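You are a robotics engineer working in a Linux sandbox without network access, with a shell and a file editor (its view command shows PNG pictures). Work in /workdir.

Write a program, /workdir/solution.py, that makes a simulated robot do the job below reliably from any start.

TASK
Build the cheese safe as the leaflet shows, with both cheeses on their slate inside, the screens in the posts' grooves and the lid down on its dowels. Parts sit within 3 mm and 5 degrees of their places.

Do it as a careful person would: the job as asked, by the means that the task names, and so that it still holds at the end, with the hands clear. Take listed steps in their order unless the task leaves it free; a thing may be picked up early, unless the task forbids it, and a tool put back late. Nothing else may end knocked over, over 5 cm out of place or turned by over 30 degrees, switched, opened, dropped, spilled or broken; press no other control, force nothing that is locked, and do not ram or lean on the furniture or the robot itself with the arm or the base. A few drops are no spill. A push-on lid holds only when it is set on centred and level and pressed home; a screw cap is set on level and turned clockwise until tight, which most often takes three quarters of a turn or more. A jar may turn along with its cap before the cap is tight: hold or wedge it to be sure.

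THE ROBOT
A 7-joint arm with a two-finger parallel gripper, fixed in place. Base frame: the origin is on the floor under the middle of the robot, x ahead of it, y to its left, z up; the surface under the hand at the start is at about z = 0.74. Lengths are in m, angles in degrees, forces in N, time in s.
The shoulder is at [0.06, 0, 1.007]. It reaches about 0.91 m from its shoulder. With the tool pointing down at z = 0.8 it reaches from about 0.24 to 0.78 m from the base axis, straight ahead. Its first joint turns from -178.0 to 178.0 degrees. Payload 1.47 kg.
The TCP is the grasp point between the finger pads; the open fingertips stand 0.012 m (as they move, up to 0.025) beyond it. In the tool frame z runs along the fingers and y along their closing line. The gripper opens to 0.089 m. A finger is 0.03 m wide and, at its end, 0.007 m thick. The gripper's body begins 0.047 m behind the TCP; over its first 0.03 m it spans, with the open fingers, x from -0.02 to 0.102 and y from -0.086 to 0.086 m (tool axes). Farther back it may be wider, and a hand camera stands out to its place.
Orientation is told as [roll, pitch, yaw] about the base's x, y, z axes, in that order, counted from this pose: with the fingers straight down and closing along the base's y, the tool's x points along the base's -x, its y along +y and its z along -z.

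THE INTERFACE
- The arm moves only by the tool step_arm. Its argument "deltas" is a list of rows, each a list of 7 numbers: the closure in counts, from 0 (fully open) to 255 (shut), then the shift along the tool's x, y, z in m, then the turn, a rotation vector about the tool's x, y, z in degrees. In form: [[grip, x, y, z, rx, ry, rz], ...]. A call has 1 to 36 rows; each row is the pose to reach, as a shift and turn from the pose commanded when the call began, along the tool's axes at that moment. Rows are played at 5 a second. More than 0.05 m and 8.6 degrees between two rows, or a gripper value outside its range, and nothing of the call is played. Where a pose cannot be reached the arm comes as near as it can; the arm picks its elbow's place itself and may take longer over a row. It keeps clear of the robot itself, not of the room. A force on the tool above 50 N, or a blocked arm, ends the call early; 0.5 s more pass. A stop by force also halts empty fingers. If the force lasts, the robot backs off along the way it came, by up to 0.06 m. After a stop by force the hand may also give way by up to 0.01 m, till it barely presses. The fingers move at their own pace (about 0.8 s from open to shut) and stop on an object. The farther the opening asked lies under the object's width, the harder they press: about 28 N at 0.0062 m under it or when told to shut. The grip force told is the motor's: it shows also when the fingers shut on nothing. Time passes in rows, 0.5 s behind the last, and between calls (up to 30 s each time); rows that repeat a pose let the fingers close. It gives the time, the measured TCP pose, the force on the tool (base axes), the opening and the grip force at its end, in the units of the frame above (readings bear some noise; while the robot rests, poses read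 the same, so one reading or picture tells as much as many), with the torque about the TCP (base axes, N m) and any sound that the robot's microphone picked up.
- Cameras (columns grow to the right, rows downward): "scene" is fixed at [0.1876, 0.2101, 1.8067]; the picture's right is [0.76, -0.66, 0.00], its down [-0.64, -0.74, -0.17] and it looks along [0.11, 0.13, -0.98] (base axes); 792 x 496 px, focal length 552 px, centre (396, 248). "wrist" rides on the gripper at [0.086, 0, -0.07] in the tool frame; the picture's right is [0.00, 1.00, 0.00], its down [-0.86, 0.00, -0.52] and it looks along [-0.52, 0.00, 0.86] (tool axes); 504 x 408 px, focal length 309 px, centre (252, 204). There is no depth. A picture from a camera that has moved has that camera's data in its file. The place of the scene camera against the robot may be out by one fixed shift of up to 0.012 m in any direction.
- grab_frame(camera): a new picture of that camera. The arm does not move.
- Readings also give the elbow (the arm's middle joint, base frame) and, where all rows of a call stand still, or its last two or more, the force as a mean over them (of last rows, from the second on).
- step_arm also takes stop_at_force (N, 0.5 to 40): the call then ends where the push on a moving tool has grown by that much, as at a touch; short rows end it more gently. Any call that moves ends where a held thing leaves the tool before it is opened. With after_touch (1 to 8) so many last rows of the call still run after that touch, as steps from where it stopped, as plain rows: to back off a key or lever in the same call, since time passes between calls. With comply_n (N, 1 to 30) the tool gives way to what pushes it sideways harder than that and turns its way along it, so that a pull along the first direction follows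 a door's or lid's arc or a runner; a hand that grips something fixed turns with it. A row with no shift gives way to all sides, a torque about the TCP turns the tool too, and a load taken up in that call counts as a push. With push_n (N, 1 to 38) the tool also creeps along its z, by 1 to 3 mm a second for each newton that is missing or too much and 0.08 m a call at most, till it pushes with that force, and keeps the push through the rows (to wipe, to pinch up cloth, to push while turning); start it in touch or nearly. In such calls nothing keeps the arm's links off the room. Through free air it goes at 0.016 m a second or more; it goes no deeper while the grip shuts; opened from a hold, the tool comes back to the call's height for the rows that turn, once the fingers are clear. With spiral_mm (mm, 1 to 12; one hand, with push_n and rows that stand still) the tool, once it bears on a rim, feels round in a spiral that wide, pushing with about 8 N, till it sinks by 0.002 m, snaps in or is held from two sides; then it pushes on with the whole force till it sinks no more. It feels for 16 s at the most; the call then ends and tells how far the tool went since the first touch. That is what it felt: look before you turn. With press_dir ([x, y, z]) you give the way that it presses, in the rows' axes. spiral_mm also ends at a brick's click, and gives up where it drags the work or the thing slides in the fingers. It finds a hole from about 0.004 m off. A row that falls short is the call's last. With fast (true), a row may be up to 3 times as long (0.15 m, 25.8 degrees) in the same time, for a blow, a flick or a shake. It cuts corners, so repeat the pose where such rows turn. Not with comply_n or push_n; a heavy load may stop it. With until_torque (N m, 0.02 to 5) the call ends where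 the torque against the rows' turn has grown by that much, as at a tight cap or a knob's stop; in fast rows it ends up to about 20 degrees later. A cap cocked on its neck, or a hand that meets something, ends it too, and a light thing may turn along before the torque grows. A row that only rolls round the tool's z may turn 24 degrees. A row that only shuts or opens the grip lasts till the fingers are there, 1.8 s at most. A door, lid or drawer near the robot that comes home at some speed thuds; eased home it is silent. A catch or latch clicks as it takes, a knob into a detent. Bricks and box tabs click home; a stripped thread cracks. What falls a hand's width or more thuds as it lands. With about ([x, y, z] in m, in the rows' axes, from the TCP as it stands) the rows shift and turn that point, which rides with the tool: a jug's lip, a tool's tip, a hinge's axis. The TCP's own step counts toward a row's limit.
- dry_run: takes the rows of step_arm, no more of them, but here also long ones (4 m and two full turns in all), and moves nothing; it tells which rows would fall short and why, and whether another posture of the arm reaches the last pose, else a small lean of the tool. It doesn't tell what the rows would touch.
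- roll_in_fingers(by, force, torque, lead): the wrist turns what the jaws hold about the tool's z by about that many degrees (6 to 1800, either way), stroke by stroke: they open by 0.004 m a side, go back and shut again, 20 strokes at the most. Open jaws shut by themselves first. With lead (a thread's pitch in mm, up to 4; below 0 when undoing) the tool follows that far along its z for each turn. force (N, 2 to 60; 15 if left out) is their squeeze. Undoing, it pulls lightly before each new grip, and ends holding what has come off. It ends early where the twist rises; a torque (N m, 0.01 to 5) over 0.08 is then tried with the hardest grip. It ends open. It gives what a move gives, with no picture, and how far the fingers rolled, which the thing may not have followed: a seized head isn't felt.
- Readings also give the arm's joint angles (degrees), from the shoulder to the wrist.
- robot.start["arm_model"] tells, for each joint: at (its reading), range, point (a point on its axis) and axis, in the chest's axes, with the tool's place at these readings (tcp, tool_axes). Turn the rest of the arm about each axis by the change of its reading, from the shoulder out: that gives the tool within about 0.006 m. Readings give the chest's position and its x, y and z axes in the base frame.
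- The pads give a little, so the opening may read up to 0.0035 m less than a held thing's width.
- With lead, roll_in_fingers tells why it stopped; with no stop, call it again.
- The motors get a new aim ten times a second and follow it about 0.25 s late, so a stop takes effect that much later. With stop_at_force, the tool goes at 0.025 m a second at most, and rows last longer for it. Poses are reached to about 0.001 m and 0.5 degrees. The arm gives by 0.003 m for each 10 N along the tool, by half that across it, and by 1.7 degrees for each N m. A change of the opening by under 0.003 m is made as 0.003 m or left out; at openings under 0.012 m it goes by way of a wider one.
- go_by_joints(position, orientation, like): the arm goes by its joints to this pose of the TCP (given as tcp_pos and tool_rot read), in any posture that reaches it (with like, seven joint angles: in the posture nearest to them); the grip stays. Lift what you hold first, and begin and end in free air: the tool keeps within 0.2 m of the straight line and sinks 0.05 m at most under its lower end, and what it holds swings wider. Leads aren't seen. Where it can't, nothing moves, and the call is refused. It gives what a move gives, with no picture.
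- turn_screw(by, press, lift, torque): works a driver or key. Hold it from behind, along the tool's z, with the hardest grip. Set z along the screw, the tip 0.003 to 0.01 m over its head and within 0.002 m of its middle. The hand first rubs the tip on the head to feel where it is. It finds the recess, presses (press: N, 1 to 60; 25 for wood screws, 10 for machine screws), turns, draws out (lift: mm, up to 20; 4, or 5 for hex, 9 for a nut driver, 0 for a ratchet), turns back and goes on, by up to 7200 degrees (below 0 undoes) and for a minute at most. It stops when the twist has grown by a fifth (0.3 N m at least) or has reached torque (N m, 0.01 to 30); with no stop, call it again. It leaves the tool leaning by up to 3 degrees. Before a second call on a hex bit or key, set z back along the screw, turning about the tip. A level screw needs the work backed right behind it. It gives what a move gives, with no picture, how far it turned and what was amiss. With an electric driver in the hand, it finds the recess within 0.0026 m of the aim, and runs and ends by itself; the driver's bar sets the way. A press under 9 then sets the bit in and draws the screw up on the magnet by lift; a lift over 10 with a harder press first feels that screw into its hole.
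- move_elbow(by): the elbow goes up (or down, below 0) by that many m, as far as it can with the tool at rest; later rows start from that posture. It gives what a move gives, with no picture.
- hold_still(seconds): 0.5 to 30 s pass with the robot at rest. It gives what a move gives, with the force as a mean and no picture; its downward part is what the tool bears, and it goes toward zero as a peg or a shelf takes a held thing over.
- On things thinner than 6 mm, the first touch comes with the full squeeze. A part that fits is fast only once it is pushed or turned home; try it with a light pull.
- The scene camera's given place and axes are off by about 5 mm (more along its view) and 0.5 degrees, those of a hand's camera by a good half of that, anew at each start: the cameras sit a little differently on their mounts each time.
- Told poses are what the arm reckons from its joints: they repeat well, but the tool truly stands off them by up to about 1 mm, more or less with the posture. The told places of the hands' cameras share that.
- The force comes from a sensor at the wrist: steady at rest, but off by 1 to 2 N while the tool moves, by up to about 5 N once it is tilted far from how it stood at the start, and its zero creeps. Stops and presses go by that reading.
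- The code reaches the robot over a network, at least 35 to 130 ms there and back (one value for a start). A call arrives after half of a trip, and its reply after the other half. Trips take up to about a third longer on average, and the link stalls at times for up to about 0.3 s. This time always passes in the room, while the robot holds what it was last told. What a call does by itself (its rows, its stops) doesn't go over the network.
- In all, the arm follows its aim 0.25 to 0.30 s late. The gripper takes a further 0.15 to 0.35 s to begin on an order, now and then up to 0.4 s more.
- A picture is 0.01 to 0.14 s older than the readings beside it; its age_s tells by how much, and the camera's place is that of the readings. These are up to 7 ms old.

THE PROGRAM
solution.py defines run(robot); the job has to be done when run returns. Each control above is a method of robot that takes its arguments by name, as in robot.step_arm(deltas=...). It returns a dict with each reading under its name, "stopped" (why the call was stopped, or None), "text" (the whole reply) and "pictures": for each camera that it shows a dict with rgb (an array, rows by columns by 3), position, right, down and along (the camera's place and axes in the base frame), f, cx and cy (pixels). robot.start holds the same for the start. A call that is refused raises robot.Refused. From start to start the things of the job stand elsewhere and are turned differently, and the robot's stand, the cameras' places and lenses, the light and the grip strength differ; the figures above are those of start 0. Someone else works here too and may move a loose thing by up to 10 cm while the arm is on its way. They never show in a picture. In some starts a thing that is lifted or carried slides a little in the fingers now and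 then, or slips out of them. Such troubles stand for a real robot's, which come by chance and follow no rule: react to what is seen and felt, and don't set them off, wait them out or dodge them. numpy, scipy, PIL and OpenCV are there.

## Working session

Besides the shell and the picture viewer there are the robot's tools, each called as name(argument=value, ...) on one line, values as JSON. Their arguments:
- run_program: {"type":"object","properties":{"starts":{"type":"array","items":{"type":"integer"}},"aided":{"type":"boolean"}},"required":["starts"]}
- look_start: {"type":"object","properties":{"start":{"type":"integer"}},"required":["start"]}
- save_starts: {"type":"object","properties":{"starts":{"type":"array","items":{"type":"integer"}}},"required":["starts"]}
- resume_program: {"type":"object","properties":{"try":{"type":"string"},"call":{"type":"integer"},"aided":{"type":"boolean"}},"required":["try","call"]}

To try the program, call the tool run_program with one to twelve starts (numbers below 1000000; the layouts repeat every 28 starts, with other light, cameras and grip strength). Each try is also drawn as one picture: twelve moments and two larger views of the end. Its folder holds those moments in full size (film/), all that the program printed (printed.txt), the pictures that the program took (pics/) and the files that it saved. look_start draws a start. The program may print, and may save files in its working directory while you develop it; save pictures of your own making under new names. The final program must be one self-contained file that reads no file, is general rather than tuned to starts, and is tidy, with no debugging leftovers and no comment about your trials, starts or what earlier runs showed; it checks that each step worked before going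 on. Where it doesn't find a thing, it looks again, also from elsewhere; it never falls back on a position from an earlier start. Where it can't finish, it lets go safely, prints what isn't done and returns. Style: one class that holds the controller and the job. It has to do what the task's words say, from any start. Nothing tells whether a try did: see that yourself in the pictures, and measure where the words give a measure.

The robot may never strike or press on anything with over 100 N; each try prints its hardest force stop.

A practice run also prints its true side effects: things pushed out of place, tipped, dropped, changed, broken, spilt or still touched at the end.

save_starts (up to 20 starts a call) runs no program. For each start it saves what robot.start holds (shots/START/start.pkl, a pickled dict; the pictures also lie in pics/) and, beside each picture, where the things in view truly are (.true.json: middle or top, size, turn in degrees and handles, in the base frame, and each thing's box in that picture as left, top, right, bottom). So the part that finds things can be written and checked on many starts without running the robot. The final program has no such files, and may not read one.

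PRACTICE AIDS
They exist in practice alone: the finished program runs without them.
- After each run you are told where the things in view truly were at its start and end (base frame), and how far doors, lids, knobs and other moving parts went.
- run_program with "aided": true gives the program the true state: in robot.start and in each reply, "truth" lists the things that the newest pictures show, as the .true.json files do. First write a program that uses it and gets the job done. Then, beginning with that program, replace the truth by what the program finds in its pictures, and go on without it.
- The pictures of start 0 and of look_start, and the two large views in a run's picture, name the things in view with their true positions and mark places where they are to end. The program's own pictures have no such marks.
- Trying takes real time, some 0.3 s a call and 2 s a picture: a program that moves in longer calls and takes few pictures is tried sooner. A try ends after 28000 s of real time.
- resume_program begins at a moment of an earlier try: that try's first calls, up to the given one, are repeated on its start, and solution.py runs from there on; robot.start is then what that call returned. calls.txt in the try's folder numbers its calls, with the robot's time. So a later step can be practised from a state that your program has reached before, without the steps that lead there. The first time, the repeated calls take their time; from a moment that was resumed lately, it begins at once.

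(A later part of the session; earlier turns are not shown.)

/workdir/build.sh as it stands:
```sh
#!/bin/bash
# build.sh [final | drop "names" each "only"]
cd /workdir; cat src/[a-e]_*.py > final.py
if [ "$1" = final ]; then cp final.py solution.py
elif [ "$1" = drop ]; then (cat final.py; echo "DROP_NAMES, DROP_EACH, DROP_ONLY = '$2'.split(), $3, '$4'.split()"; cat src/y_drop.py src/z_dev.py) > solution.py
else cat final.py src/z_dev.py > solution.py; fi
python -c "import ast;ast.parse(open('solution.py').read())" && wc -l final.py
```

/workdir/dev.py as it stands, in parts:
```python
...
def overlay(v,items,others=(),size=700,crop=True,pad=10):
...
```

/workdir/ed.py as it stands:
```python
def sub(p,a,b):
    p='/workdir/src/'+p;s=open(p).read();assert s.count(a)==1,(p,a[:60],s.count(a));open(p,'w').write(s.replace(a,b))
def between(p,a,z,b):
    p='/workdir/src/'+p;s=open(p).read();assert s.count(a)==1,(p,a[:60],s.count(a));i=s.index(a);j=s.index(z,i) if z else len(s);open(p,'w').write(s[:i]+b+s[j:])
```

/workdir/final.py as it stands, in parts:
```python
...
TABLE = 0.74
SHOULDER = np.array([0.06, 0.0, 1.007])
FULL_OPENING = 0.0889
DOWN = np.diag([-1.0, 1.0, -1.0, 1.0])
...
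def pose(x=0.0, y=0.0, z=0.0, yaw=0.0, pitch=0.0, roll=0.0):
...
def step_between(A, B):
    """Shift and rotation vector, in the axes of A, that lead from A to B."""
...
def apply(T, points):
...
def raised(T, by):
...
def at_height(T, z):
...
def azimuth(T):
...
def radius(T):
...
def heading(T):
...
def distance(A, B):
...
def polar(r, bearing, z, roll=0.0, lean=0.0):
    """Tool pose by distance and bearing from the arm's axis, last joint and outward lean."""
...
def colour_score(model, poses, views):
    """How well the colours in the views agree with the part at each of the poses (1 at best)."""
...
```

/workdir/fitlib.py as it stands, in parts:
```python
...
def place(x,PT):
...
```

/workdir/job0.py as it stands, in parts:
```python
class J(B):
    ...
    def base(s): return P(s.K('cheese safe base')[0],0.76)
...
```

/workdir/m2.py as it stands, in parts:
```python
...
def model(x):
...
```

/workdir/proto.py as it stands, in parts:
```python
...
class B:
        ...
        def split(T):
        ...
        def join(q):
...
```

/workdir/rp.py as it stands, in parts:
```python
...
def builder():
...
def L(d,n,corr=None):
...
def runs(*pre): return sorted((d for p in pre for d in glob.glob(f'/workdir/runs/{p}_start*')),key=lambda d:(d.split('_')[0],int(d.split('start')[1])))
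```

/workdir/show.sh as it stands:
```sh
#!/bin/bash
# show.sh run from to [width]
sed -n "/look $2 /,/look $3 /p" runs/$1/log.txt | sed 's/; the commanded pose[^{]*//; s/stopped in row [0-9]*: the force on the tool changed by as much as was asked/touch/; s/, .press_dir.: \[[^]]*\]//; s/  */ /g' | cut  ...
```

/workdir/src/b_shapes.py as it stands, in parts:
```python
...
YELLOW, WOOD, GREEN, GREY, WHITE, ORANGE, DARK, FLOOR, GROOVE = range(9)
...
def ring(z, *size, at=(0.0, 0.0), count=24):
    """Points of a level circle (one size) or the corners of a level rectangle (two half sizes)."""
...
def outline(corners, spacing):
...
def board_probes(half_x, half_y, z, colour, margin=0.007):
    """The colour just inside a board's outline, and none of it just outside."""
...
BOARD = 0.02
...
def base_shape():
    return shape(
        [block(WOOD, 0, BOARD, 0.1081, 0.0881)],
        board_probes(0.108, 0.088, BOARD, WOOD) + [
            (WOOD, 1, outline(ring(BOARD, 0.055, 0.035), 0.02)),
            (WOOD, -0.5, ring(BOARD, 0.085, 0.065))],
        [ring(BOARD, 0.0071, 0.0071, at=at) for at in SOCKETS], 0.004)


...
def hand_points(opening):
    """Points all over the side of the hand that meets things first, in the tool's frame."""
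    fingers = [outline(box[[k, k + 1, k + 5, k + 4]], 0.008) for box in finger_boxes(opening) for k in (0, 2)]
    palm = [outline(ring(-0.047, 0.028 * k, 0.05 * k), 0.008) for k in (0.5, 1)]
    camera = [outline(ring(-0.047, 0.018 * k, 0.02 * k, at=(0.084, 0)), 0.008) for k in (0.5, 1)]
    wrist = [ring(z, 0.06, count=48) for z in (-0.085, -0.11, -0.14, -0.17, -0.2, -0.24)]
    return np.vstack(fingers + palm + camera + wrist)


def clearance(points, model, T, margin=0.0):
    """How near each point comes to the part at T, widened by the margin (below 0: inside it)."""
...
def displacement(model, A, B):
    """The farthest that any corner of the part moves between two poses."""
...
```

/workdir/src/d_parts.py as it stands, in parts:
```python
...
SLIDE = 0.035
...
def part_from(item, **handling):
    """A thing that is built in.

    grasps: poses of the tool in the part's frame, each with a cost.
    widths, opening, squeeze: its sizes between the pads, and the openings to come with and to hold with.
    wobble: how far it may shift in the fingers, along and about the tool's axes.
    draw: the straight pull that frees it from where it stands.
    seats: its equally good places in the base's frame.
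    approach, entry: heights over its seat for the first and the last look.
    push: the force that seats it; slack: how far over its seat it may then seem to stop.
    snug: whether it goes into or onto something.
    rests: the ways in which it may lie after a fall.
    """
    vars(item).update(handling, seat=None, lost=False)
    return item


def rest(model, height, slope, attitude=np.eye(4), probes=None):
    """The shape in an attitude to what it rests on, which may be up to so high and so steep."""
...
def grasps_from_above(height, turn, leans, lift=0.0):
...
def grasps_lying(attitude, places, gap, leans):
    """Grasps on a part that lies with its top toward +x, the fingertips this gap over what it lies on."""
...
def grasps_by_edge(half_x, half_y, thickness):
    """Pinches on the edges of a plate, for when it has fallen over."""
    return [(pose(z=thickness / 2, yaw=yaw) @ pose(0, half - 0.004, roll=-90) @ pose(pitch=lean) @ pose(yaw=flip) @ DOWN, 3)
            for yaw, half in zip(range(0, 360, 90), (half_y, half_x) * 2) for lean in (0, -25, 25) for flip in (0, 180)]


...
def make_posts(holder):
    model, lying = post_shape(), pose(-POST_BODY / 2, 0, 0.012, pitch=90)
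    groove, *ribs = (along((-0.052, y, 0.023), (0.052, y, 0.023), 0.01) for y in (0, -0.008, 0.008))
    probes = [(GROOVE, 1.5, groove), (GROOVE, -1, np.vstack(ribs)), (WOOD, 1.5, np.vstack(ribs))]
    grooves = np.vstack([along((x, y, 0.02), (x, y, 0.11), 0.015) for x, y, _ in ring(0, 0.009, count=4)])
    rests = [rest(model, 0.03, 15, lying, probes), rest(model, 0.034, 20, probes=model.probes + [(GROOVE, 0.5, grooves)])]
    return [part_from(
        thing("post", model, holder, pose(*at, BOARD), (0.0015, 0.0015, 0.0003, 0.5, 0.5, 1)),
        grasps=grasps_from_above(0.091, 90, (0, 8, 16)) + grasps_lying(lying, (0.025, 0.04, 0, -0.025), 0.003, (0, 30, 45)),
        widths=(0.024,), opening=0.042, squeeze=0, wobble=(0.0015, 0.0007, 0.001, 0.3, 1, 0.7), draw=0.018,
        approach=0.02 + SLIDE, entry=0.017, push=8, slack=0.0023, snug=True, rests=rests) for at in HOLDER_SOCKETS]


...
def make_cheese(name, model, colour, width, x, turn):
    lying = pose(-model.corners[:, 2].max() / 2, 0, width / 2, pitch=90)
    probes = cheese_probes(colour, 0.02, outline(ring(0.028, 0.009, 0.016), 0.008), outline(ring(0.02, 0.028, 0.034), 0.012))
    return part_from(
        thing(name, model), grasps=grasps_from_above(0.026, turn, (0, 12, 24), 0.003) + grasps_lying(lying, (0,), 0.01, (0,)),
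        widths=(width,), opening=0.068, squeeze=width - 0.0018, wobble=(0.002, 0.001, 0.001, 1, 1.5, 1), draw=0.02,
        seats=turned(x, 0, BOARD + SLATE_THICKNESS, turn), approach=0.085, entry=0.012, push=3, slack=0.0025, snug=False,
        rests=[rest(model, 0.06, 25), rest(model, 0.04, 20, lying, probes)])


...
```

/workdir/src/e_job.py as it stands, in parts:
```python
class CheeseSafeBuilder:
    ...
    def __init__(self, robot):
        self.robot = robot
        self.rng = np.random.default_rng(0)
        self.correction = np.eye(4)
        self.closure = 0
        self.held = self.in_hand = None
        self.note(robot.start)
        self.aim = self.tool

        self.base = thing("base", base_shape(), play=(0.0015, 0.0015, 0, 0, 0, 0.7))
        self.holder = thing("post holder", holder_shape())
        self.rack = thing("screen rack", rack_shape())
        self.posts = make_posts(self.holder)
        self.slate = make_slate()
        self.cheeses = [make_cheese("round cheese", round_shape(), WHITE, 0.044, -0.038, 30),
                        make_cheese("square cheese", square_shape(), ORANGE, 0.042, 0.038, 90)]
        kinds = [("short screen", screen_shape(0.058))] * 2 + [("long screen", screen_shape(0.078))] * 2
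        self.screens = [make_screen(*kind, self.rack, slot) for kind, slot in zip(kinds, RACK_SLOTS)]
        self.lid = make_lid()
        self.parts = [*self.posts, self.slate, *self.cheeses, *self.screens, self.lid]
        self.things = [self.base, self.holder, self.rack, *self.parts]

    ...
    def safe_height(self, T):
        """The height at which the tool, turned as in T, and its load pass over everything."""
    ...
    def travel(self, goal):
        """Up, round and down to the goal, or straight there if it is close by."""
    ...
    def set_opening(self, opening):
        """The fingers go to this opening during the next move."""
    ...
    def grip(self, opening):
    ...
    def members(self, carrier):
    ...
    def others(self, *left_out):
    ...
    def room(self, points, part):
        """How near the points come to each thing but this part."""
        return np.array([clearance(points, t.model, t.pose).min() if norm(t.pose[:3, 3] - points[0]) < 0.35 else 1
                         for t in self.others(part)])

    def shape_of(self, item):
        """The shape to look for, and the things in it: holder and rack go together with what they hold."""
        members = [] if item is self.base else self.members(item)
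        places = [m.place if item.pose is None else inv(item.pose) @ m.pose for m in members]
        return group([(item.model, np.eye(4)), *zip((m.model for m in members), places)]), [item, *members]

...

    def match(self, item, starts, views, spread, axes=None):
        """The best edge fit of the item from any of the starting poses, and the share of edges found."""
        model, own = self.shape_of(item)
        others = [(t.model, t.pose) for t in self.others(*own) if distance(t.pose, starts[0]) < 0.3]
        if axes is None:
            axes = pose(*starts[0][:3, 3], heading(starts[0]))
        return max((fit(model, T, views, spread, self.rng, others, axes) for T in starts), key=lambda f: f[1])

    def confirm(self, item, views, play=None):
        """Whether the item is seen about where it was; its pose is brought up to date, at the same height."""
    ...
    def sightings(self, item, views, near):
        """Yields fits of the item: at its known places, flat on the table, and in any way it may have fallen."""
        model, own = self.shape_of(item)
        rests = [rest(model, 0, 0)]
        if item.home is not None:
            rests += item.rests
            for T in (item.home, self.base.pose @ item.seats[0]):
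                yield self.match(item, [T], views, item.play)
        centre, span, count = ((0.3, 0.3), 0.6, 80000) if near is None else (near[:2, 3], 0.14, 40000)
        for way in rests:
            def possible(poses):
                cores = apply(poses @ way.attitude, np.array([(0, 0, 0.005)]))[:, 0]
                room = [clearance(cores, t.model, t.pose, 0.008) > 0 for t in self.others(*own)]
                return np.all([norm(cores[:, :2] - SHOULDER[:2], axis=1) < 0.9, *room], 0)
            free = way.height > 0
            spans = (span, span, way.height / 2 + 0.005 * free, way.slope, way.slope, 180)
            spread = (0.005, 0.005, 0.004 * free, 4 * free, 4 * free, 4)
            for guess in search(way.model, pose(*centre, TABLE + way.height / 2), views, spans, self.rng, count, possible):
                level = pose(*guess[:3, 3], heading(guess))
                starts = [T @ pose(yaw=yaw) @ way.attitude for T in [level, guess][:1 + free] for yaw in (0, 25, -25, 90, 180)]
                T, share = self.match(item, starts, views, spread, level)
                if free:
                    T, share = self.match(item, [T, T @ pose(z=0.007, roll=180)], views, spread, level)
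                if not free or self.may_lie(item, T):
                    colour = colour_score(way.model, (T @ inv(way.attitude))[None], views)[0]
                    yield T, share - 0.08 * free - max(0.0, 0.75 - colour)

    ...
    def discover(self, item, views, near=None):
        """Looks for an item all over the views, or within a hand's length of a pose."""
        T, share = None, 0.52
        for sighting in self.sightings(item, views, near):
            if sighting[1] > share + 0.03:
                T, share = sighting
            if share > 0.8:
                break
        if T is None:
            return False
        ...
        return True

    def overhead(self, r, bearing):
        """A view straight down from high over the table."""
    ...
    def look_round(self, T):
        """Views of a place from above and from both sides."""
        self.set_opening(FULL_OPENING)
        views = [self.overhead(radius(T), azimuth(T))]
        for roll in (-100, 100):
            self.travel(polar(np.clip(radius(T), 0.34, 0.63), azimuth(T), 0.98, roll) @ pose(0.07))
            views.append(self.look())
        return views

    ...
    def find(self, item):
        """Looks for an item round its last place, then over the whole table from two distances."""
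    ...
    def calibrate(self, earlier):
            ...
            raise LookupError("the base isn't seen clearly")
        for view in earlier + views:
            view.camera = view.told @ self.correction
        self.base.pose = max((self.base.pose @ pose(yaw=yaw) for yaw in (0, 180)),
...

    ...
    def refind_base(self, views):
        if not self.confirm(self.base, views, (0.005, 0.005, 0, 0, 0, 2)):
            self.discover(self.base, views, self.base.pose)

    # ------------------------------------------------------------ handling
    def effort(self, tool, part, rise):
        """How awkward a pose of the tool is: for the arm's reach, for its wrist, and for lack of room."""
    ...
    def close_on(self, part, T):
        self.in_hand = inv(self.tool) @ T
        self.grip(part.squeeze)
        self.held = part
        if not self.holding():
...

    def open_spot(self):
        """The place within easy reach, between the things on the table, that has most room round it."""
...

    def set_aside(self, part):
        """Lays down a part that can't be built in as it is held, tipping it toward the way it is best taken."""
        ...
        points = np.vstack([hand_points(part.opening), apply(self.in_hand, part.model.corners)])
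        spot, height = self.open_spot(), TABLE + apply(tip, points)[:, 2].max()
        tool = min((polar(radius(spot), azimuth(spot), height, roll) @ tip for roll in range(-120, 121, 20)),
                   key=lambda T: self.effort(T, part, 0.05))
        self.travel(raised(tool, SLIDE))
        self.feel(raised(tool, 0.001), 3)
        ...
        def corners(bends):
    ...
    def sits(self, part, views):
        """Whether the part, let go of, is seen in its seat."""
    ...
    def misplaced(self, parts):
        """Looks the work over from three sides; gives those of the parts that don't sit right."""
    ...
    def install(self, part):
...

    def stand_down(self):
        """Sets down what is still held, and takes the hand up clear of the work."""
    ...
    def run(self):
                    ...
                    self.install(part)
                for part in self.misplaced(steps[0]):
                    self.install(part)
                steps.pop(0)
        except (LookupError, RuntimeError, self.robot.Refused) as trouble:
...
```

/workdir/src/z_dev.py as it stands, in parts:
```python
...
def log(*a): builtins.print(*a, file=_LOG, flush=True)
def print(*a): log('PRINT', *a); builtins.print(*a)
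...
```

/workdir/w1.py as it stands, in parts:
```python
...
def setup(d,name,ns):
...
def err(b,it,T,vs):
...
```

```bash
cd /workdir; python digest.py $(ls -dv runs/021_*) | grep -v "SOUND\|confirmed base\|>> find" | cut -c1-130; python moves.py 021
```

```text
runs/021_start0 111 looks
  [slate L40] PRINT slate: PRACTICE DROP; trying again
  [slate L46] PRINT slate: PRACTICE DROP; trying again
  [round cheese L61] PRINT round cheese: PRACTICE DROP; trying again
  [round cheese L67] PRINT round cheese: PRACTICE DROP; trying again
  [round cheese L71] discover round cheese False ([0.417, 0.393, 0.925], -172, 0, '| vs truth [-288.4    4.6  178.3] yaw -44.0 til
  [round cheese L83] >> set_aside round cheese
  [square cheese L93] PRINT square cheese: PRACTICE DROP; trying again
  [square cheese L99] PRINT square cheese: PRACTICE DROP; trying again
  [lid L111] PRINT The cheese safe is built.
runs/021_start1 104 looks
  [slate L39] PRINT slate: PRACTICE DROP; trying again
  [slate L43] discover slate False ([0.353, 0.401, 0.925], -161, 0, '| vs truth [-110.1   21.1  179.5] yaw 18.5 tilt 127')
  [slate L50] discover slate False ([0.353, 0.401, 0.925], -161, 0, '| vs truth [-110.1   21.1  179.5] yaw 18.5 tilt 127')
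  [slate L62] >> set_aside slate
  [slate L67] PRINT slate: PRACTICE DROP; trying again
  [round cheese L81] PRINT round cheese: PRACTICE DROP; trying again
  [square cheese L92] PRINT square cheese: PRACTICE DROP; trying again
  [lid L104] PRINT The cheese safe is built.
runs/021_start2 106 looks
  [slate L38] PRINT slate: PRACTICE DROP; trying again
  [slate L44] PRINT slate: PRACTICE DROP; trying again
  [slate L50] stop stopped in row 6: the held thing left the tool{} short [ 0.1  0.1 -0.6 -0.1 -0.2  0.1] F [0.4, -0.2, -0.5] open
  [slate L50] PRINT slate: the arm was stopped (stopped in row 6: the held thing left the tool); trying again
  [round cheese L66] PRINT round cheese: PRACTICE DROP; trying again
  [round cheese L72] PRINT round cheese: PRACTICE DROP; trying again
  [round cheese L78] >> set_aside round cheese
  [square cheese L88] PRINT square cheese: PRACTICE DROP; trying again
  [square cheese L94] PRINT square cheese: PRACTICE DROP; trying again
  [lid L106] PRINT The cheese safe is built.
runs/021_start3 78 looks
  [slate L40] NOT confirmed slate [0.32]
  [slate L45] PRINT slate: PRACTICE DROP; trying again
  [slate L51] >> set_aside slate
  [slate L56] PRINT slate: PRACTICE DROP; trying again
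  [slate L57] discover base False ([0.363, 0.437, 0.74], -108, 0, '| vs truth [-30.1  13.2   0. ] yaw 10.2 tilt 0')
  [slate L66] PRINT slate: it doesn't go home; trying again
  [slate L67] discover base False ([0.363, 0.437, 0.74], -108, 0, '| vs truth [-30.1  13.2   0. ] yaw 10.2 tilt 0')
  [slate L68] PRINT slate: it isn't seen in the fingers; trying again
  [slate L69] discover base False ([0.363, 0.437, 0.74], -108, 0, '| vs truth [-30.1  13.2   0. ] yaw 10.2 tilt 0')
  [slate L70] PRINT slate: it isn't seen in the fingers; trying again
  [slate L71] discover base False ([0.363, 0.437, 0.74], -108, 0, '| vs truth [-30.1  13.2   0. ] yaw 10.2 tilt 0')
  [slate L72] PRINT slate: it isn't seen in the fingers; trying again
  [slate L73] discover base False ([0.363, 0.437, 0.74], -108, 0, '| vs truth [-30.1  13.2   0. ] yaw 10.2 tilt 0')
  [slate L74] PRINT slate: it isn't seen in the fingers; trying again
  [slate L75] discover base False ([0.363, 0.437, 0.74], -108, 0, '| vs truth [-30.1  13.2   0. ] yaw 10.2 tilt 0')
  [slate L76] PRINT slate: it isn't seen in the fingers; trying again
  [slate L77] discover base False ([0.363, 0.437, 0.74], -108, 0, '| vs truth [-30.1  13.2   0. ] yaw 10.2 tilt 0')
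  [slate L78] PRINT slate: it isn't seen in the fingers; trying again
  [slate L78] PRINT Stopped: the slate won't go into its place.
  [slate L78] PRINT Not done: slate, round cheese, square cheese, short screen, long screen, lid
runs/021_start4 79 looks
  [slate L38] PRINT slate: PRACTICE DROP; trying again
  [slate L44] PRINT slate: PRACTICE DROP; trying again
  [slate L50] >> set_aside slate
  [slate L50] stop stopped in row 3: the held thing left the tool{} short [-0.5  0.9  0.8  0.2  0.1 -0. ] F [-1.4, -0.4, -2.0] ope
  [slate L50] PRINT slate: the arm was stopped (stopped in row 3: the held thing left the tool); trying again
  [round cheese L64] stop stopped in row 1: the held thing left the tool{'stop_at_force': 15} short [  0.3  -0.6 -16.5  -0.1  -0. 
  [round cheese L64] PRINT round cheese: PRACTICE DROP; trying again
  [square cheese L75] PRINT square cheese: PRACTICE DROP; trying again
  [square cheese L79] PRINT Stopped: the hand has no room to take the square cheese.
  [square cheese L79] PRINT Not done: round cheese, square cheese, short screen, long screen, lid
runs/021_start5 94 looks
  [slate L35] PRINT slate: PRACTICE DROP; trying again
  [round cheese L49] PRINT round cheese: PRACTICE DROP; trying again
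  [round cheese L55] PRINT round cheese: PRACTICE DROP; trying again
  [square cheese L66] PRINT square cheese: PRACTICE DROP; trying again
  [square cheese L72] PRINT square cheese: PRACTICE DROP; trying again
  [square cheese L78] >> set_aside square cheese
  [square cheese L89] CHECK 3 square cheese False [ 0.9  4.5 -0.   0.   0.   1.5]
  [lid L94] PRINT The cheese safe is built.
_start0 L41 slate [0.527, 0.285, 0.789] t7; L47 slate [0.431, 0.377, 0.795] t0; L56 slate [0.385, 0.407, 0.795] t0; L62 round [0.496, 0.248, 0.764] t0; L68 round [0.705, 0.388, 0.762] t90; L84 round [0.224, 0.486, 0.755] t0; L91 round [0.418, 0.392, 0.781] t0; L94 square [0.586, 0.168, 0.763] t4; L100 square [0.35, 0.42, 0.779] t0
_start1 L40 slate [0.463, 0.38, 0.781] t127; L40 safe lid [0.527, 0.343, 0.762] t0; L63 slate [0.211, 0.572, 0.788] t9; L68 slate [0.295, 0.506, 0.795] t0; L76 slate [0.318, 0.48, 0.795] t0; L82 round [0.341, 0.504, 0.781] t0; L90 round [0.34, 0.512, 0.781] t0; L93 square [0.295, 0.452, 0.779] t0; L101 square [0.295, 0.449, 0.779] t0
_start2 L39 slate [0.591, 0.196, 0.775] t0; L45 slate [0.437, 0.342, 0.795] t0; L51 slate [0.444, 0.339, 0.795] t0; L61 slate [0.446, 0.337, 0.795] t0; L67 round [0.57, 0.117, 0.755] t0; L73 round [0.566, 0.262, 0.762] t90; L79 round [0.338, 0.44, 0.755] t0; L86 round [0.475, 0.363, 0.781] t0; L95 square [0.418, 0.312, 0.779] t0
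_start3 L40 slate [0.391, 0.189, 0.775] t0; L41 slate [0.383, 0.219, 0.775] t0; L46 slate [0.323, 0.42, 0.785] t122; L52 safe base [0.395, 0.425, 0.75] t0; L52 slate [0.203, 0.49, 0.787] t13; L57 slate [0.33, 0.453, 0.795] t0
_start4 L39 slate [0.405, 0.234, 0.786] t12; L39 round [0.321, 0.225, 0.755] t0; L45 slate [0.345, 0.236, 0.784] t96; L51 slate [0.303, 0.509, 0.795] t0; L52 screen holder [0.312, 0.648, 0.754] t0; L59 slate [0.412, 0.4, 0.795] t0; L65 round [0.43, 0.373, 0.781] t0; L73 round [0.442, 0.378, 0.781] t0; L76 square [0.39, 0.366, 0.787] t90
_start5 L36 slate [0.487, 0.44, 0.795] t0; L44 slate [0.486, 0.437, 0.795] t0; L50 round [0.437, 0.301, 0.755] t0; L56 round [0.48, 0.344, 0.785] t59; L64 round [0.486, 0.475, 0.781] t0; L73 square [0.571, 0.299, 0.753] t0; L79 safe base [0.482, 0.436, 0.75] t0; L79 slate [0.482, 0.436, 0.795] t0; L79 round [0.483, 0.475, 0.781] t0; L79 square [0.346, 0.487, 0.753] t0; L86 square [0.486, 0.398, 0.779] t0; L94 square [0.483, 0.398, 0.779] t0
```

```bash
cd /workdir && ./show.sh 021_start3 49 57 | grep -v "match"; sed -n '/^15[0-9]/,/^172/p' runs/021_start3/calls.txt | cut -c1-200 | tail -22; ./show.sh 021_start5 77 89 | grep -v match
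```

```text
 look 49 call 150 t=291.5 z=0.980 r=0.508 tw=92 tilt=0 J3=-14 open=0.0888 gf=0.0
 discover slate True ([0.346, 0.399, 0.803], 49, 59, '| vs truth [-0.3 -0.6 -0.2] yaw -0.2 tilt 122')
 grasp tilt 90 effort 0.16 seat 152.74 stretch 0.457
 look 50 call 152 t=302.2 z=0.898 r=0.501 tw=13 tilt=32 J3=3 open=0.0448 gf=0.0
 look 51 call 155 t=306.3 z=0.838 r=0.495 tw=8 tilt=31 J3=1 open=0.0448 gf=0.0
 grip 0.0000 -> 0.006 27.2 F [0.9, -0.6, 0.7]
 >> set_aside slate
 stop touch{'stop_at_force': 3} short [-0.3 16.6 8.1 -0.1 0. -0.1] F [-0.2, -0.1, -0.9] open 0.006 t 318.1 call 160
 let go; in base [ 1.4 -202.7 41.5]
 grip 0.0450 -> 0.0452 0.5 F [0.0, -0.4, -0.7]
 >> find slate
 look 52 call 165 t=325.9 z=1.110 r=0.470 tw=0 tilt=28 J3=26 open=0.0884 gf=0.1
 look 53 call 168 t=331.4 z=0.979 r=0.503 tw=-92 tilt=0 J3=6 open=0.0884 gf=0.0
 look 54 call 171 t=339.1 z=0.980 r=0.503 tw=92 tilt=0 J3=-4 open=0.0884 gf=0.0
 discover slate True ([0.196, 0.493, 0.752], -111, 13, '| vs truth [ 0.1 -0.5 -0.3] yaw -0.1 tilt 13')
 grasp tilt 0 effort 0.14 seat 0.01 stretch 0.428
 look 55 call 173 t=349.9 z=0.886 r=0.508 tw=2 tilt=13 J3=2 open=0.0452 gf=0.1
 look 56 call 176 t=353.9 z=0.817 r=0.508 tw=4 tilt=13 J3=1 open=0.0452 gf=0.2
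 grip 0.0000 -> 0.0176 28.1 F [-0.6, -0.4, 0.4]
 grip 0.0260 -> 0.0268 0.1 F [-0.2, 0.1, 0.2]
PRINT slate: PRACTICE DROP; trying again
 let go; in base [ -0.3 -0.4 167.6]
 grip 0.0450 -> 0.0448 0.0 F [-0.1, 0.0, 0.1]
 look 57 call 185 t=368.4 z=1.109 r=0.492 tw=0 tilt=28 J3=-4 open=0.0448 gf=0.0
151 302.2 s step_arm
152 302.3 s grab_frame
153 303.4 s step_arm
154 306.3 s step_arm
155 306.3 s grab_frame
156 308.1 s step_arm
157 309.6 s step_arm
158 314.2 s step_arm
159 316.5 s step_arm
160 318.1 s step_arm
161 319.5 s step_arm
162 321.4 s step_arm
163 324.0 s step_arm
164 325.9 s go_by_joints
165 326.0 s grab_frame
166 327.4 s move_elbow
167 331.4 s step_arm
168 331.5 s grab_frame
169 336.4 s step_arm
170 339.1 s step_arm
171 339.1 s grab_frame
172 349.9 s step_arm
 look 77 call 268 t=503.0 z=0.839 r=0.593 tw=72 tilt=24 J3=0 open=0.0675 gf=0.1
 look 78 call 271 t=507.3 z=0.770 r=0.593 tw=72 tilt=24 J3=1 open=0.0675 gf=0.0
 grip 0.0402 -> 0.0415 5.2 F [2.5, -0.8, 1.5]
 >> set_aside square cheese
 stop touch{'stop_at_force': 3} short [-0.1 0.4 0. 0.2 0. -0.1] F [-0.1, -0.2, 0.2] open 0.0415 t 521.9 call 276
 let go; in base [ -51.7 -140.3 1. ]
 grip 0.0680 -> 0.0685 0.0 F [-0.3, -0.3, 0.2]
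 >> find square cheese
 look 79 call 281 t=530.8 z=1.110 r=0.525 tw=-0 tilt=28 J3=23 open=0.0887 gf=0.1
 look 80 call 284 t=535.9 z=0.980 r=0.557 tw=-93 tilt=0 J3=27 open=0.0887 gf=0.2
 look 81 call 288 t=544.2 z=0.980 r=0.558 tw=93 tilt=0 J3=1 open=0.0887 gf=0.1
 discover square cheese True ([0.346, 0.487, 0.74], 139, 0, '| vs truth [-0.3 0.4 -0.4] yaw -0.2 tilt 0')
 grasp tilt 0 effort 2.62 seat 0.14 stretch 0.489
 look 82 call 290 t=548.3 z=0.836 r=0.564 tw=101 tilt=0 J3=1 open=0.068 gf=0.1
 look 83 call 293 t=552.4 z=0.766 r=0.565 tw=100 tilt=0 J3=1 open=0.068 gf=0.0
 grip 0.0402 -> 0.042 4.5 F [-0.2, -0.3, 0.3]
 look 84 call 298 t=562.5 z=0.877 r=0.583 tw=-47 tilt=0 J3=12 open=0.042 gf=4.4
 HELD square cheese True [ -0.6 0.1 -25.9] tilt 0.2 foot z 0.111 T [0.05, -0.03, 0.01]
 look 85 call 301 t=566.8 z=0.803 r=0.583 tw=-48 tilt=0 J3=11 open=0.0415 gf=5.0
 HELD square cheese True [ -1. 0.1 -25.5] tilt 0.1 foot z 0.0378 T [0.03, -0.02, 0.01]
 stop touch{'stop_at_force': 3} short [-0.3 -0.9 6.7 -0. -0. 0.1] F [-0.1, -0.2, -0.5] open 0.0415 t 569.7 call 303
 let go; in base [37.7 0.9 25.2]
 grip 0.0680 -> 0.0685 0.1 F [-0.1, -0.3, 0.2]
 look 86 call 306 t=572.9 z=0.861 r=0.584 tw=-48 tilt=0 J3=12 open=0.0685 gf=0.1
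 CHECK 1 square cheese True [ 0. -0.5 0. 0. 0. 0.1]
 look 87 call 308 t=576.6 z=1.110 r=0.570 tw=0 tilt=28 J3=14 open=0.0885 gf=0.1
 look 88 call 310 t=580.8 z=0.980 r=0.602 tw=-93 tilt=0 J3=21 open=0.0885 gf=0.1
 look 89 call 314 t=589.2 z=0.980 r=0.602 tw=93 tilt=0 J3=-12 open=0.0885 gf=0.0
```

```bash
cd /workdir && python - <<'EOF'
from ed import *
sub('b_shapes.py','''    return np.vstack(fingers + palm + camera + wrist)''','''    forearm = [ring(z, size, count=48) for z in (-0.25, -0.28, -0.31) for size in (0.06, 0.09, 0.12)]
    return np.vstack(fingers + palm + camera + wrist + forearm)''')
sub('b_shapes.py','(-0.085, -0.11, -0.14, -0.17, -0.2, -0.24)','(-0.085, -0.11, -0.135, -0.16, -0.19, -0.22)')
sub('b_shapes.py','''            (WOOD, 1, outline(ring(BOARD, 0.055, 0.035), 0.02)),
''','''            (GREEN, -1, outline(ring(BOARD, 0.055, 0.035), 0.02)),
''')
sub('e_job.py','norm(t.pose[:3, 3] - points[0]) < 0.35','norm(t.pose[:3, 3] - points[0]) < 0.45')
between('e_job.py','    def open_spot(self):','    def set_aside','''    def open_spots(self):
        """The places within easy reach, between the things on the table, that have most room round them."""
        known = [t.pose for t in self.others(self.held)] + [part.home for part in self.parts]
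        spots = np.unique([(*np.round((a + b)[:2, 3] / 0.06) * 0.03, TABLE) for a in known for b in known], axis=0)
        room = np.min([clearance(spots, t.model, at_height(t.pose, TABLE)) for t in self.others(self.held)], 0)
        far_off = np.maximum(0, abs(norm(spots[:, :2] - SHOULDER[:2], axis=1) - 0.48) - 0.1)
        return [pose(*spot) for spot in spots[np.argsort(far_off - room)[:6]]]

''')
between('e_job.py','        spot, height = self.open_spot()','        self.travel(raised(tool, SLIDE))','''        tip = pose(*-(tip @ self.in_hand)[:2, 3], -apply(tip, points)[:, 2].max()) @ tip
        tool = min((polar(radius(spot), azimuth(spot), TABLE, roll) @ tip
                    for spot in self.open_spots() for roll in range(-120, 121, 30)), key=lambda T: self.effort(T, part, 0.05))
''')
# squeeze per grasp
sub('d_parts.py','widths, opening, squeeze: its sizes between the pads, and the openings to come with and to hold with.','widths, opening: its sizes between the pads, and the opening to come with.\n    soft: whether it has to be held lightly.')
s=open('src/d_parts.py').read().replace(' squeeze=0,',' soft=False,').replace('widths=(width,), opening=0.068, squeeze=width - 0.0018,','widths=(width, height), opening=0.058, soft=True,');open('src/d_parts.py','w').write(s)
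sub('d_parts.py','''    lying = pose(-model.corners[:, 2].max() / 2, 0, width / 2, pitch=90)
''','''    height = model.corners[:, 2].max()
    lying = pose(-height / 2, 0, width / 2, pitch=90)
    grasps = (grasps_from_above(0.026, turn, (0, 12, 24), 0.003) + grasps_lying(lying, (0,), 0.01, (0,))
              + grasps_by_edge(0.016, 0.016, height))
''')
sub('d_parts.py','grasps=grasps_from_above(0.026, turn, (0, 12, 24), 0.003) + grasps_lying(lying, (0,), 0.01, (0,)),','grasps=grasps,')
sub('d_parts.py','pose(yaw=flip) @ DOWN, 3)','pose(yaw=flip) @ DOWN, 5)')
sub('e_job.py','''        self.grip(part.squeeze)
''','''        across_faces = abs(self.in_hand[1, 2]) > 0.7
        self.grip(part.widths[-across_faces] - 0.0018 if part.soft else 0)
''')
sub('e_job.py','''        self.set_opening(FULL_OPENING)
        views = [self.overhead(radius(T), azimuth(T))]
        for roll in (-100, 100):
            self.travel(polar(np.clip(radius(T), 0.34, 0.63), azimuth(T), 0.98, roll) @ pose(0.07))
''','''        if not self.held:
            self.set_opening(FULL_OPENING)
        views = [self.overhead(radius(T), azimuth(T))]
        height = max(0.98, self.safe_height(DOWN))
        for roll in (-100, 100):
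            self.travel(polar(np.clip(radius(T), 0.34, 0.63), azimuth(T), height, roll) @ pose(0.07))
''')
sub('e_job.py','''        if not self.confirm(self.base, views, (0.005, 0.005, 0, 0, 0, 2)):
            self.discover(self.base, views, self.base.pose)
''','''        if not (self.confirm(self.base, views, (0.005, 0.005, 0, 0, 0, 2)) or self.discover(self.base, views, self.base.pose)):
            self.find(self.base)
''')
sub('e_job.py','''room = [clearance(cores, t.model, t.pose, 0.008) > 0 for t in self.others(*own)]''','''room = [clearance(cores, t.model, t.pose, 0.008) > 0 for t in self.others(item, *self.members(item))]''')
sub('e_job.py','''        model, own = self.shape_of(item)
        rests = [rest(model, 0, 0)]''','''        rests = [rest(self.shape_of(item)[0], 0, 0)]''')
sub('e_job.py','''    def stand_down(self):''','''    def review(self, parts):
        """Puts right, in the order of building, whichever of the parts isn't seen in its place."""
        for _ in range(4):
            wrong = self.misplaced(parts)
            if not wrong:
                return
            self.install(wrong[0])
        raise LookupError(f"the {wrong[0].name} doesn't stay in its place")

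    def stand_down(self):''')
sub('e_job.py','''                for part in self.misplaced(steps[0]):
                    self.install(part)
''','''                self.review(steps[0] if part is self.lid else [p for p in self.parts if p.seat is not None])
''')
EOF
cat > w4.py <<'EOF'
"""offline: stage reviews over all built parts"""
from w1 import *
for d in runs(*sys.argv[1:]):
    Ls=open(d+'/log.txt').read().split('\n');n=0;done=set()
    for l in Ls:
        if l.startswith('  look'): n=int(l.split()[1])
        if 'CHECK 3' in l and n not in done and ('screen' in l or 'cheese' in l):
            done.add(n);b,it,vs=setup(d,'slate',[n-2,n-1,n]);b.base.carrier=None
            built=[p for p in b.parts if distance(p.pose,b.base.pose)<.125 and p.pose[2,3]>.755]
            for p in built:
                p.carrier=b.base;p.seat=min((s for q in b.parts if q.name==p.name for s in q.seats),key=lambda s:displacement(p.model,b.base.pose@s,p.pose))
            b.confirm(b.base,vs,(.005,.005,0,0,0,2));row=[]
            for p in built:
                qs=[];m=b.match;b.match=lambda *a:(lambda r:(qs.append(r[1]),r)[1])(m(*a));ok=b.sits(p,vs);del b.match
                o=step_between(b.base.pose@p.seat,p.pose);row.append(f"{p.name[:2]}{'' if ok else '!!'} q{qs[0]:.2f} {norm(o[:3])*1000:.1f}/{norm(o[3:]):.1f}")
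            print(d[-7:],n,' | '.join(row),flush=True)
EOF
python w4.py 020; python - <<'EOF'
from w1 import *
b,it,vs=setup('runs/021_start3','base',[57,57]);print(b.discover(it,vs[:1],it.pose),err(b,it,it.pose,vs))
EOF
```

```text
start24 83 po q0.91 0.7/0.3 | po q0.86 0.8/0.4 | po q0.89 0.6/1.3 | po q0.90 0.2/0.4 | sl q0.97 0.7/0.1 | ro q0.97 0.5/0.1 | sq q0.96 1.4/0.6
start24 107 po q0.89 1.0/0.5 | po q0.91 0.6/0.3 | po q0.93 1.1/0.6 | po q0.82 0.9/0.5 | sl q0.92 1.3/0.2 | ro q0.97 0.2/0.2 | sq q0.96 1.1/0.9 | sh q0.89 1.1/0.3 | sh q0.86 0.8/0.4 | lo q0.80 1.3/0.2 | lo q0.81 1.6/0.3
start25 86 po q0.89 0.4/0.3 | po q0.84 0.9/0.2 | po q0.88 0.3/0.4 | po q0.86 0.6/0.1 | sl q0.97 1.0/0.3 | ro q0.96 0.4/0.2 | sq q0.92 1.5/1.2
start25 105 po q0.91 0.4/0.2 | po q0.91 0.9/0.5 | po q0.88 0.6/0.3 | po q0.78 0.4/0.7 | sl q0.93 1.1/0.2 | ro q0.96 0.6/0.3 | sq q0.90 1.6/0.5 | sh q0.84 0.5/0.4 | sh q0.85 2.0/0.1 | lo q0.81 1.6/0.1 | lo q0.81 1.4/0.1
start26 75 po q0.88 0.2/0.4 | po q0.88 0.6/0.5 | po q0.91 0.4/0.4 | po q0.84 0.2/0.7 | sl q0.97 0.5/0.2 | ro q0.97 0.8/0.4 | sq q0.87 1.2/1.0
start26 100 po q0.89 0.2/1.4 | po q0.92 0.6/0.4 | po q0.84 0.7/0.4 | po q0.86 0.3/1.0 | sl q0.90 0.7/0.4 | ro q0.96 0.9/0.4 | sq q0.92 1.6/1.0 | sh q0.80 0.8/0.4 | sh q0.78 1.0/0.3 | lo q0.89 1.4/0.4 | lo q0.79 1.5/0.9
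start27 131 po q0.87 0.5/0.5 | po q0.86 0.5/2.5 | po q0.93 0.8/0.2 | po q0.89 0.5/0.3 | sl q0.94 0.3/0.0 | ro q0.91 1.9/0.1 | sq q0.98 0.8/0.5
start27 151 po q0.89 0.6/0.2 | po q0.90 0.6/0.1 | po q0.94 0.4/0.1 | po q0.91 0.2/0.1 | sl q0.85 0.5/0.0 | ro q0.91 2.2/0.0 | sq q0.97 1.2/0.1 | sh q0.87 0.4/0.9 | sh q0.80 0.8/0.4 | lo q0.76 1.8/0.1 | lo q0.89 1.0/0.2
False (array([-30.1,  13.2,   0. ]), {'name': 'cheese safe base', 'centre': [0.393, 0.424, 0.75], 'size': [0.216, 0.176, 0.02], 'yaw': -118.0, 'tilt': 0, 'foot_top_z': [0.74, 0.76]})
```

```bash
cd /workdir && python - <<'EOF'
from w1 import *
b,it,vs=setup('runs/021_start3','base',[57,57]);vs=vs[:1]
T=pose(.393,.424,.74,-118)
print(colour_score(it.model,T[None],vs),b.match(it,[T],vs,(.005,.005,0,0,0,4))[1],[(t.name,clearance(T[None,:3,3]+(0,0,.005),t.model,t.pose,.008)) for t in b.others(it) if distance(t.pose,T)<.15])
for T,q in b.sightings(it,vs,it.pose): print(q,err(b,it,T,vs)[0],heading(T))
cv2.imwrite('v/m.png',overlay(vs[0],[(it.model,pose(.393,.424,.74,-118))],crop=False))
EOF
grep -h "CHECK 3 .* screen" runs/020_start2[45]/log.txt
```

```text
[0.7] 0.6845637583892618 [('post', array([0.07])), ('post', array([0.08])), ('post', array([0.06])), ('post', array([0.08]))]
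0.32488469039383433 [18.  31.7  0. ] 61.92395784638877
0.2922980523213335 [42.1 78.9  0. ] 36.21068486438569
0.2662900707275523 [ 73.  136.7   0. ] 139.83201906258373
  CHECK 3 short screen True [ 0.   1.1  0.3 -0.3 -0.  -0.1]
  CHECK 3 short screen True [-0.5 -0.1  0.5 -0.1 -0.1  0.4]
  CHECK 3 long screen True [ 0.1  0.8  1.   0.1 -0.1  0. ]
  CHECK 3 long screen True [-0.7  1.1  0.7  0.2 -0.2  0.2]
  CHECK 3 short screen True [ 0.4 -0.4  0.2 -0.3 -0.1  0.2]
  CHECK 3 short screen True [ 1.9 -0.3  0.6 -0.  -0.1  0. ]
  CHECK 3 long screen True [ 0.1  0.8  1.4  0.1 -0.1  0.1]
  CHECK 3 long screen True [-1.   0.7  0.6  0.  -0.1  0.1]
```

View /workdir/v/m.png

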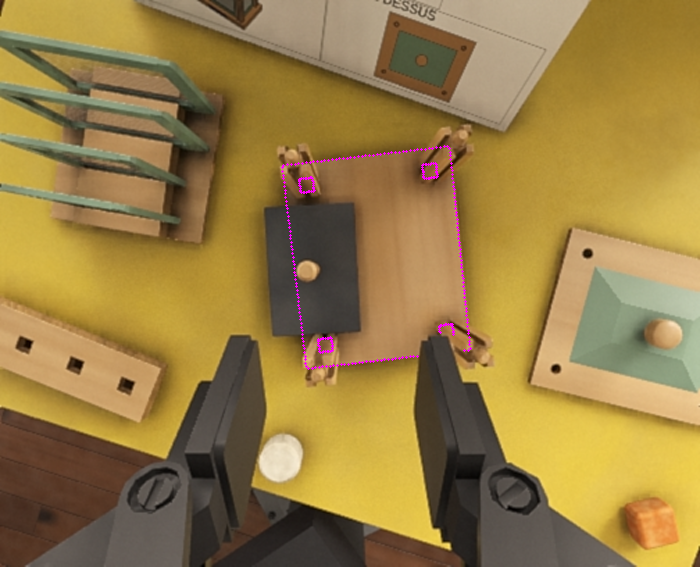

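```bash
cd /workdir && python - <<'EOF'
from ed import *
between('b_shapes.py','''        board_probes(0.108, 0.088, BOARD, WOOD) + [''','''        [ring(BOARD, 0.0071''','''        board_probes(0.108, 0.088, BOARD, WOOD) + [(GREEN, -1, outline(ring(BOARD, 0.055, 0.035), 0.02))],
''')
EOF
python - <<'EOF'
from w1 import *
b,it,vs=setup('runs/021_start3','base',[57,58,59,60])
for v in (vs[:1],vs[1:]):
  for T,q in b.sightings(it,v,it.pose): print(round(q,2),err(b,it,T,vs)[0],round(heading(T)))
for d in runs('018','020'):
    vs=[L(d,n) for n in (1,2,3,4,5)]
    for v in vs: v.camera=v.told
    b=builder();print(d[-2:],[(round(q,2),int(norm(err(b,b.base,T,vs)[0]))) for T,q in b.sightings(b.base,vs,None)],end=' ',flush=True)
EOF
./build.sh drop "slate cheese" 1 ""
```

```text
0.68 [ 0.9 -0.5  0. ] -118
0.69 [ 0.9 -0.5  0. ] 62
0.18 [ 65.4 -30.5   0. ] -93
0.57 [ 0.7 -0.6  0. ] 62
0.57 [ 0.7 -0.6  0. ] 62
0.57 [ 0.7 -0.6  0. ] -118
11 [(0.63, 0), (0.65, 0), (0.63, 0)] 12 [(0.64, 6), (0.64, 6), (0.64, 6)] 13 [(0.81, 3), (0.81, 3), (0.81, 3)] 14 [(0.77, 1), (0.77, 1), (0.77, 1)] 15 [(0.78, 4), (0.77, 4), (0.77, 4)] 16 [(0.6, 6), (0.6, 6), (0.61, 6)] 17 [(0.72, 0), (0.75, 1), (0.73, 1)] 18 [(0.75, 3), (0.75, 3), (0.75, 3)] 19 [(0.64, 6), (0.63, 6), (0.63, 6)] 20 [(0.83, 2), (0.83, 2), (0.83, 2)] 21 [(0.91, 5), (0.91, 5), (0.91, 5)] 22 [(0.78, 2), (0.78, 2), (0.78, 2)] t0 [(0.61, 2), (0.61, 2), (0.63, 2)] t1 [(0.81, 2), (0.81, 2), (0.81, 2)] 24 [(0.89, 1), (0.89, 1), (0.89, 1)] 25 [(0.59, 4), (0.59, 4), (0.59, 4)] 26 [(0.64, 4), (0.64, 4), (0.63, 4)] 27 [(0.57, 6), (0.57, 7), (0.57, 6)] 1333 final.py
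```

```bash
cd /workdir && python - <<'EOF'
from ed import *
between('e_job.py','    def shape_of(self, item):','        places = [m.place','''    def shape_of(self, item, whole):
        """The shape to look for, and the things in it: holder and rack always go with what they hold."""
        members = self.members(item) if whole or item is not self.base else []
''')
sub('e_job.py','def match(self, item, starts, views, spread, axes=None):','def match(self, item, starts, views, spread, axes=None, whole=False):')
sub('e_job.py','model, own = self.shape_of(item)\n','model, own = self.shape_of(item, whole)\n')
sub('e_job.py','self.shape_of(item)[0]','self.shape_of(item, whole=True)[0]')
sub('e_job.py','T, share = self.match(item, starts, views, spread, level)','T, share = self.match(item, starts, views, spread, level, whole=True)')
sub('e_job.py','T, share = None, 0.52\n','T, share = None, 0.53 if self.calibrated else 0.35\n')
sub('e_job.py','        self.correction = np.eye(4)\n','        self.correction, self.calibrated = np.eye(4), False\n')
sub('e_job.py','''        for view in earlier + views:
            view.camera''','''        self.calibrated = True
        for view in earlier + views:
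            view.camera''')
EOF
sed -i 's/^    return CheeseSafeBuilder(SimpleNamespace(start=\(.*\)))$/    b=CheeseSafeBuilder(SimpleNamespace(start=\1));b.calibrated=True;return b/' rp.py; grep -n "calibrated" rp.py; ./build.sh drop "slate cheese" 1 ""
```

```text
7:    b=CheeseSafeBuilder(SimpleNamespace(start=dict(tool_rot=[0,0,0],tcp_pos=[.3,.3,1],opening=.08)));b.calibrated=True;return b
1334 final.py
```

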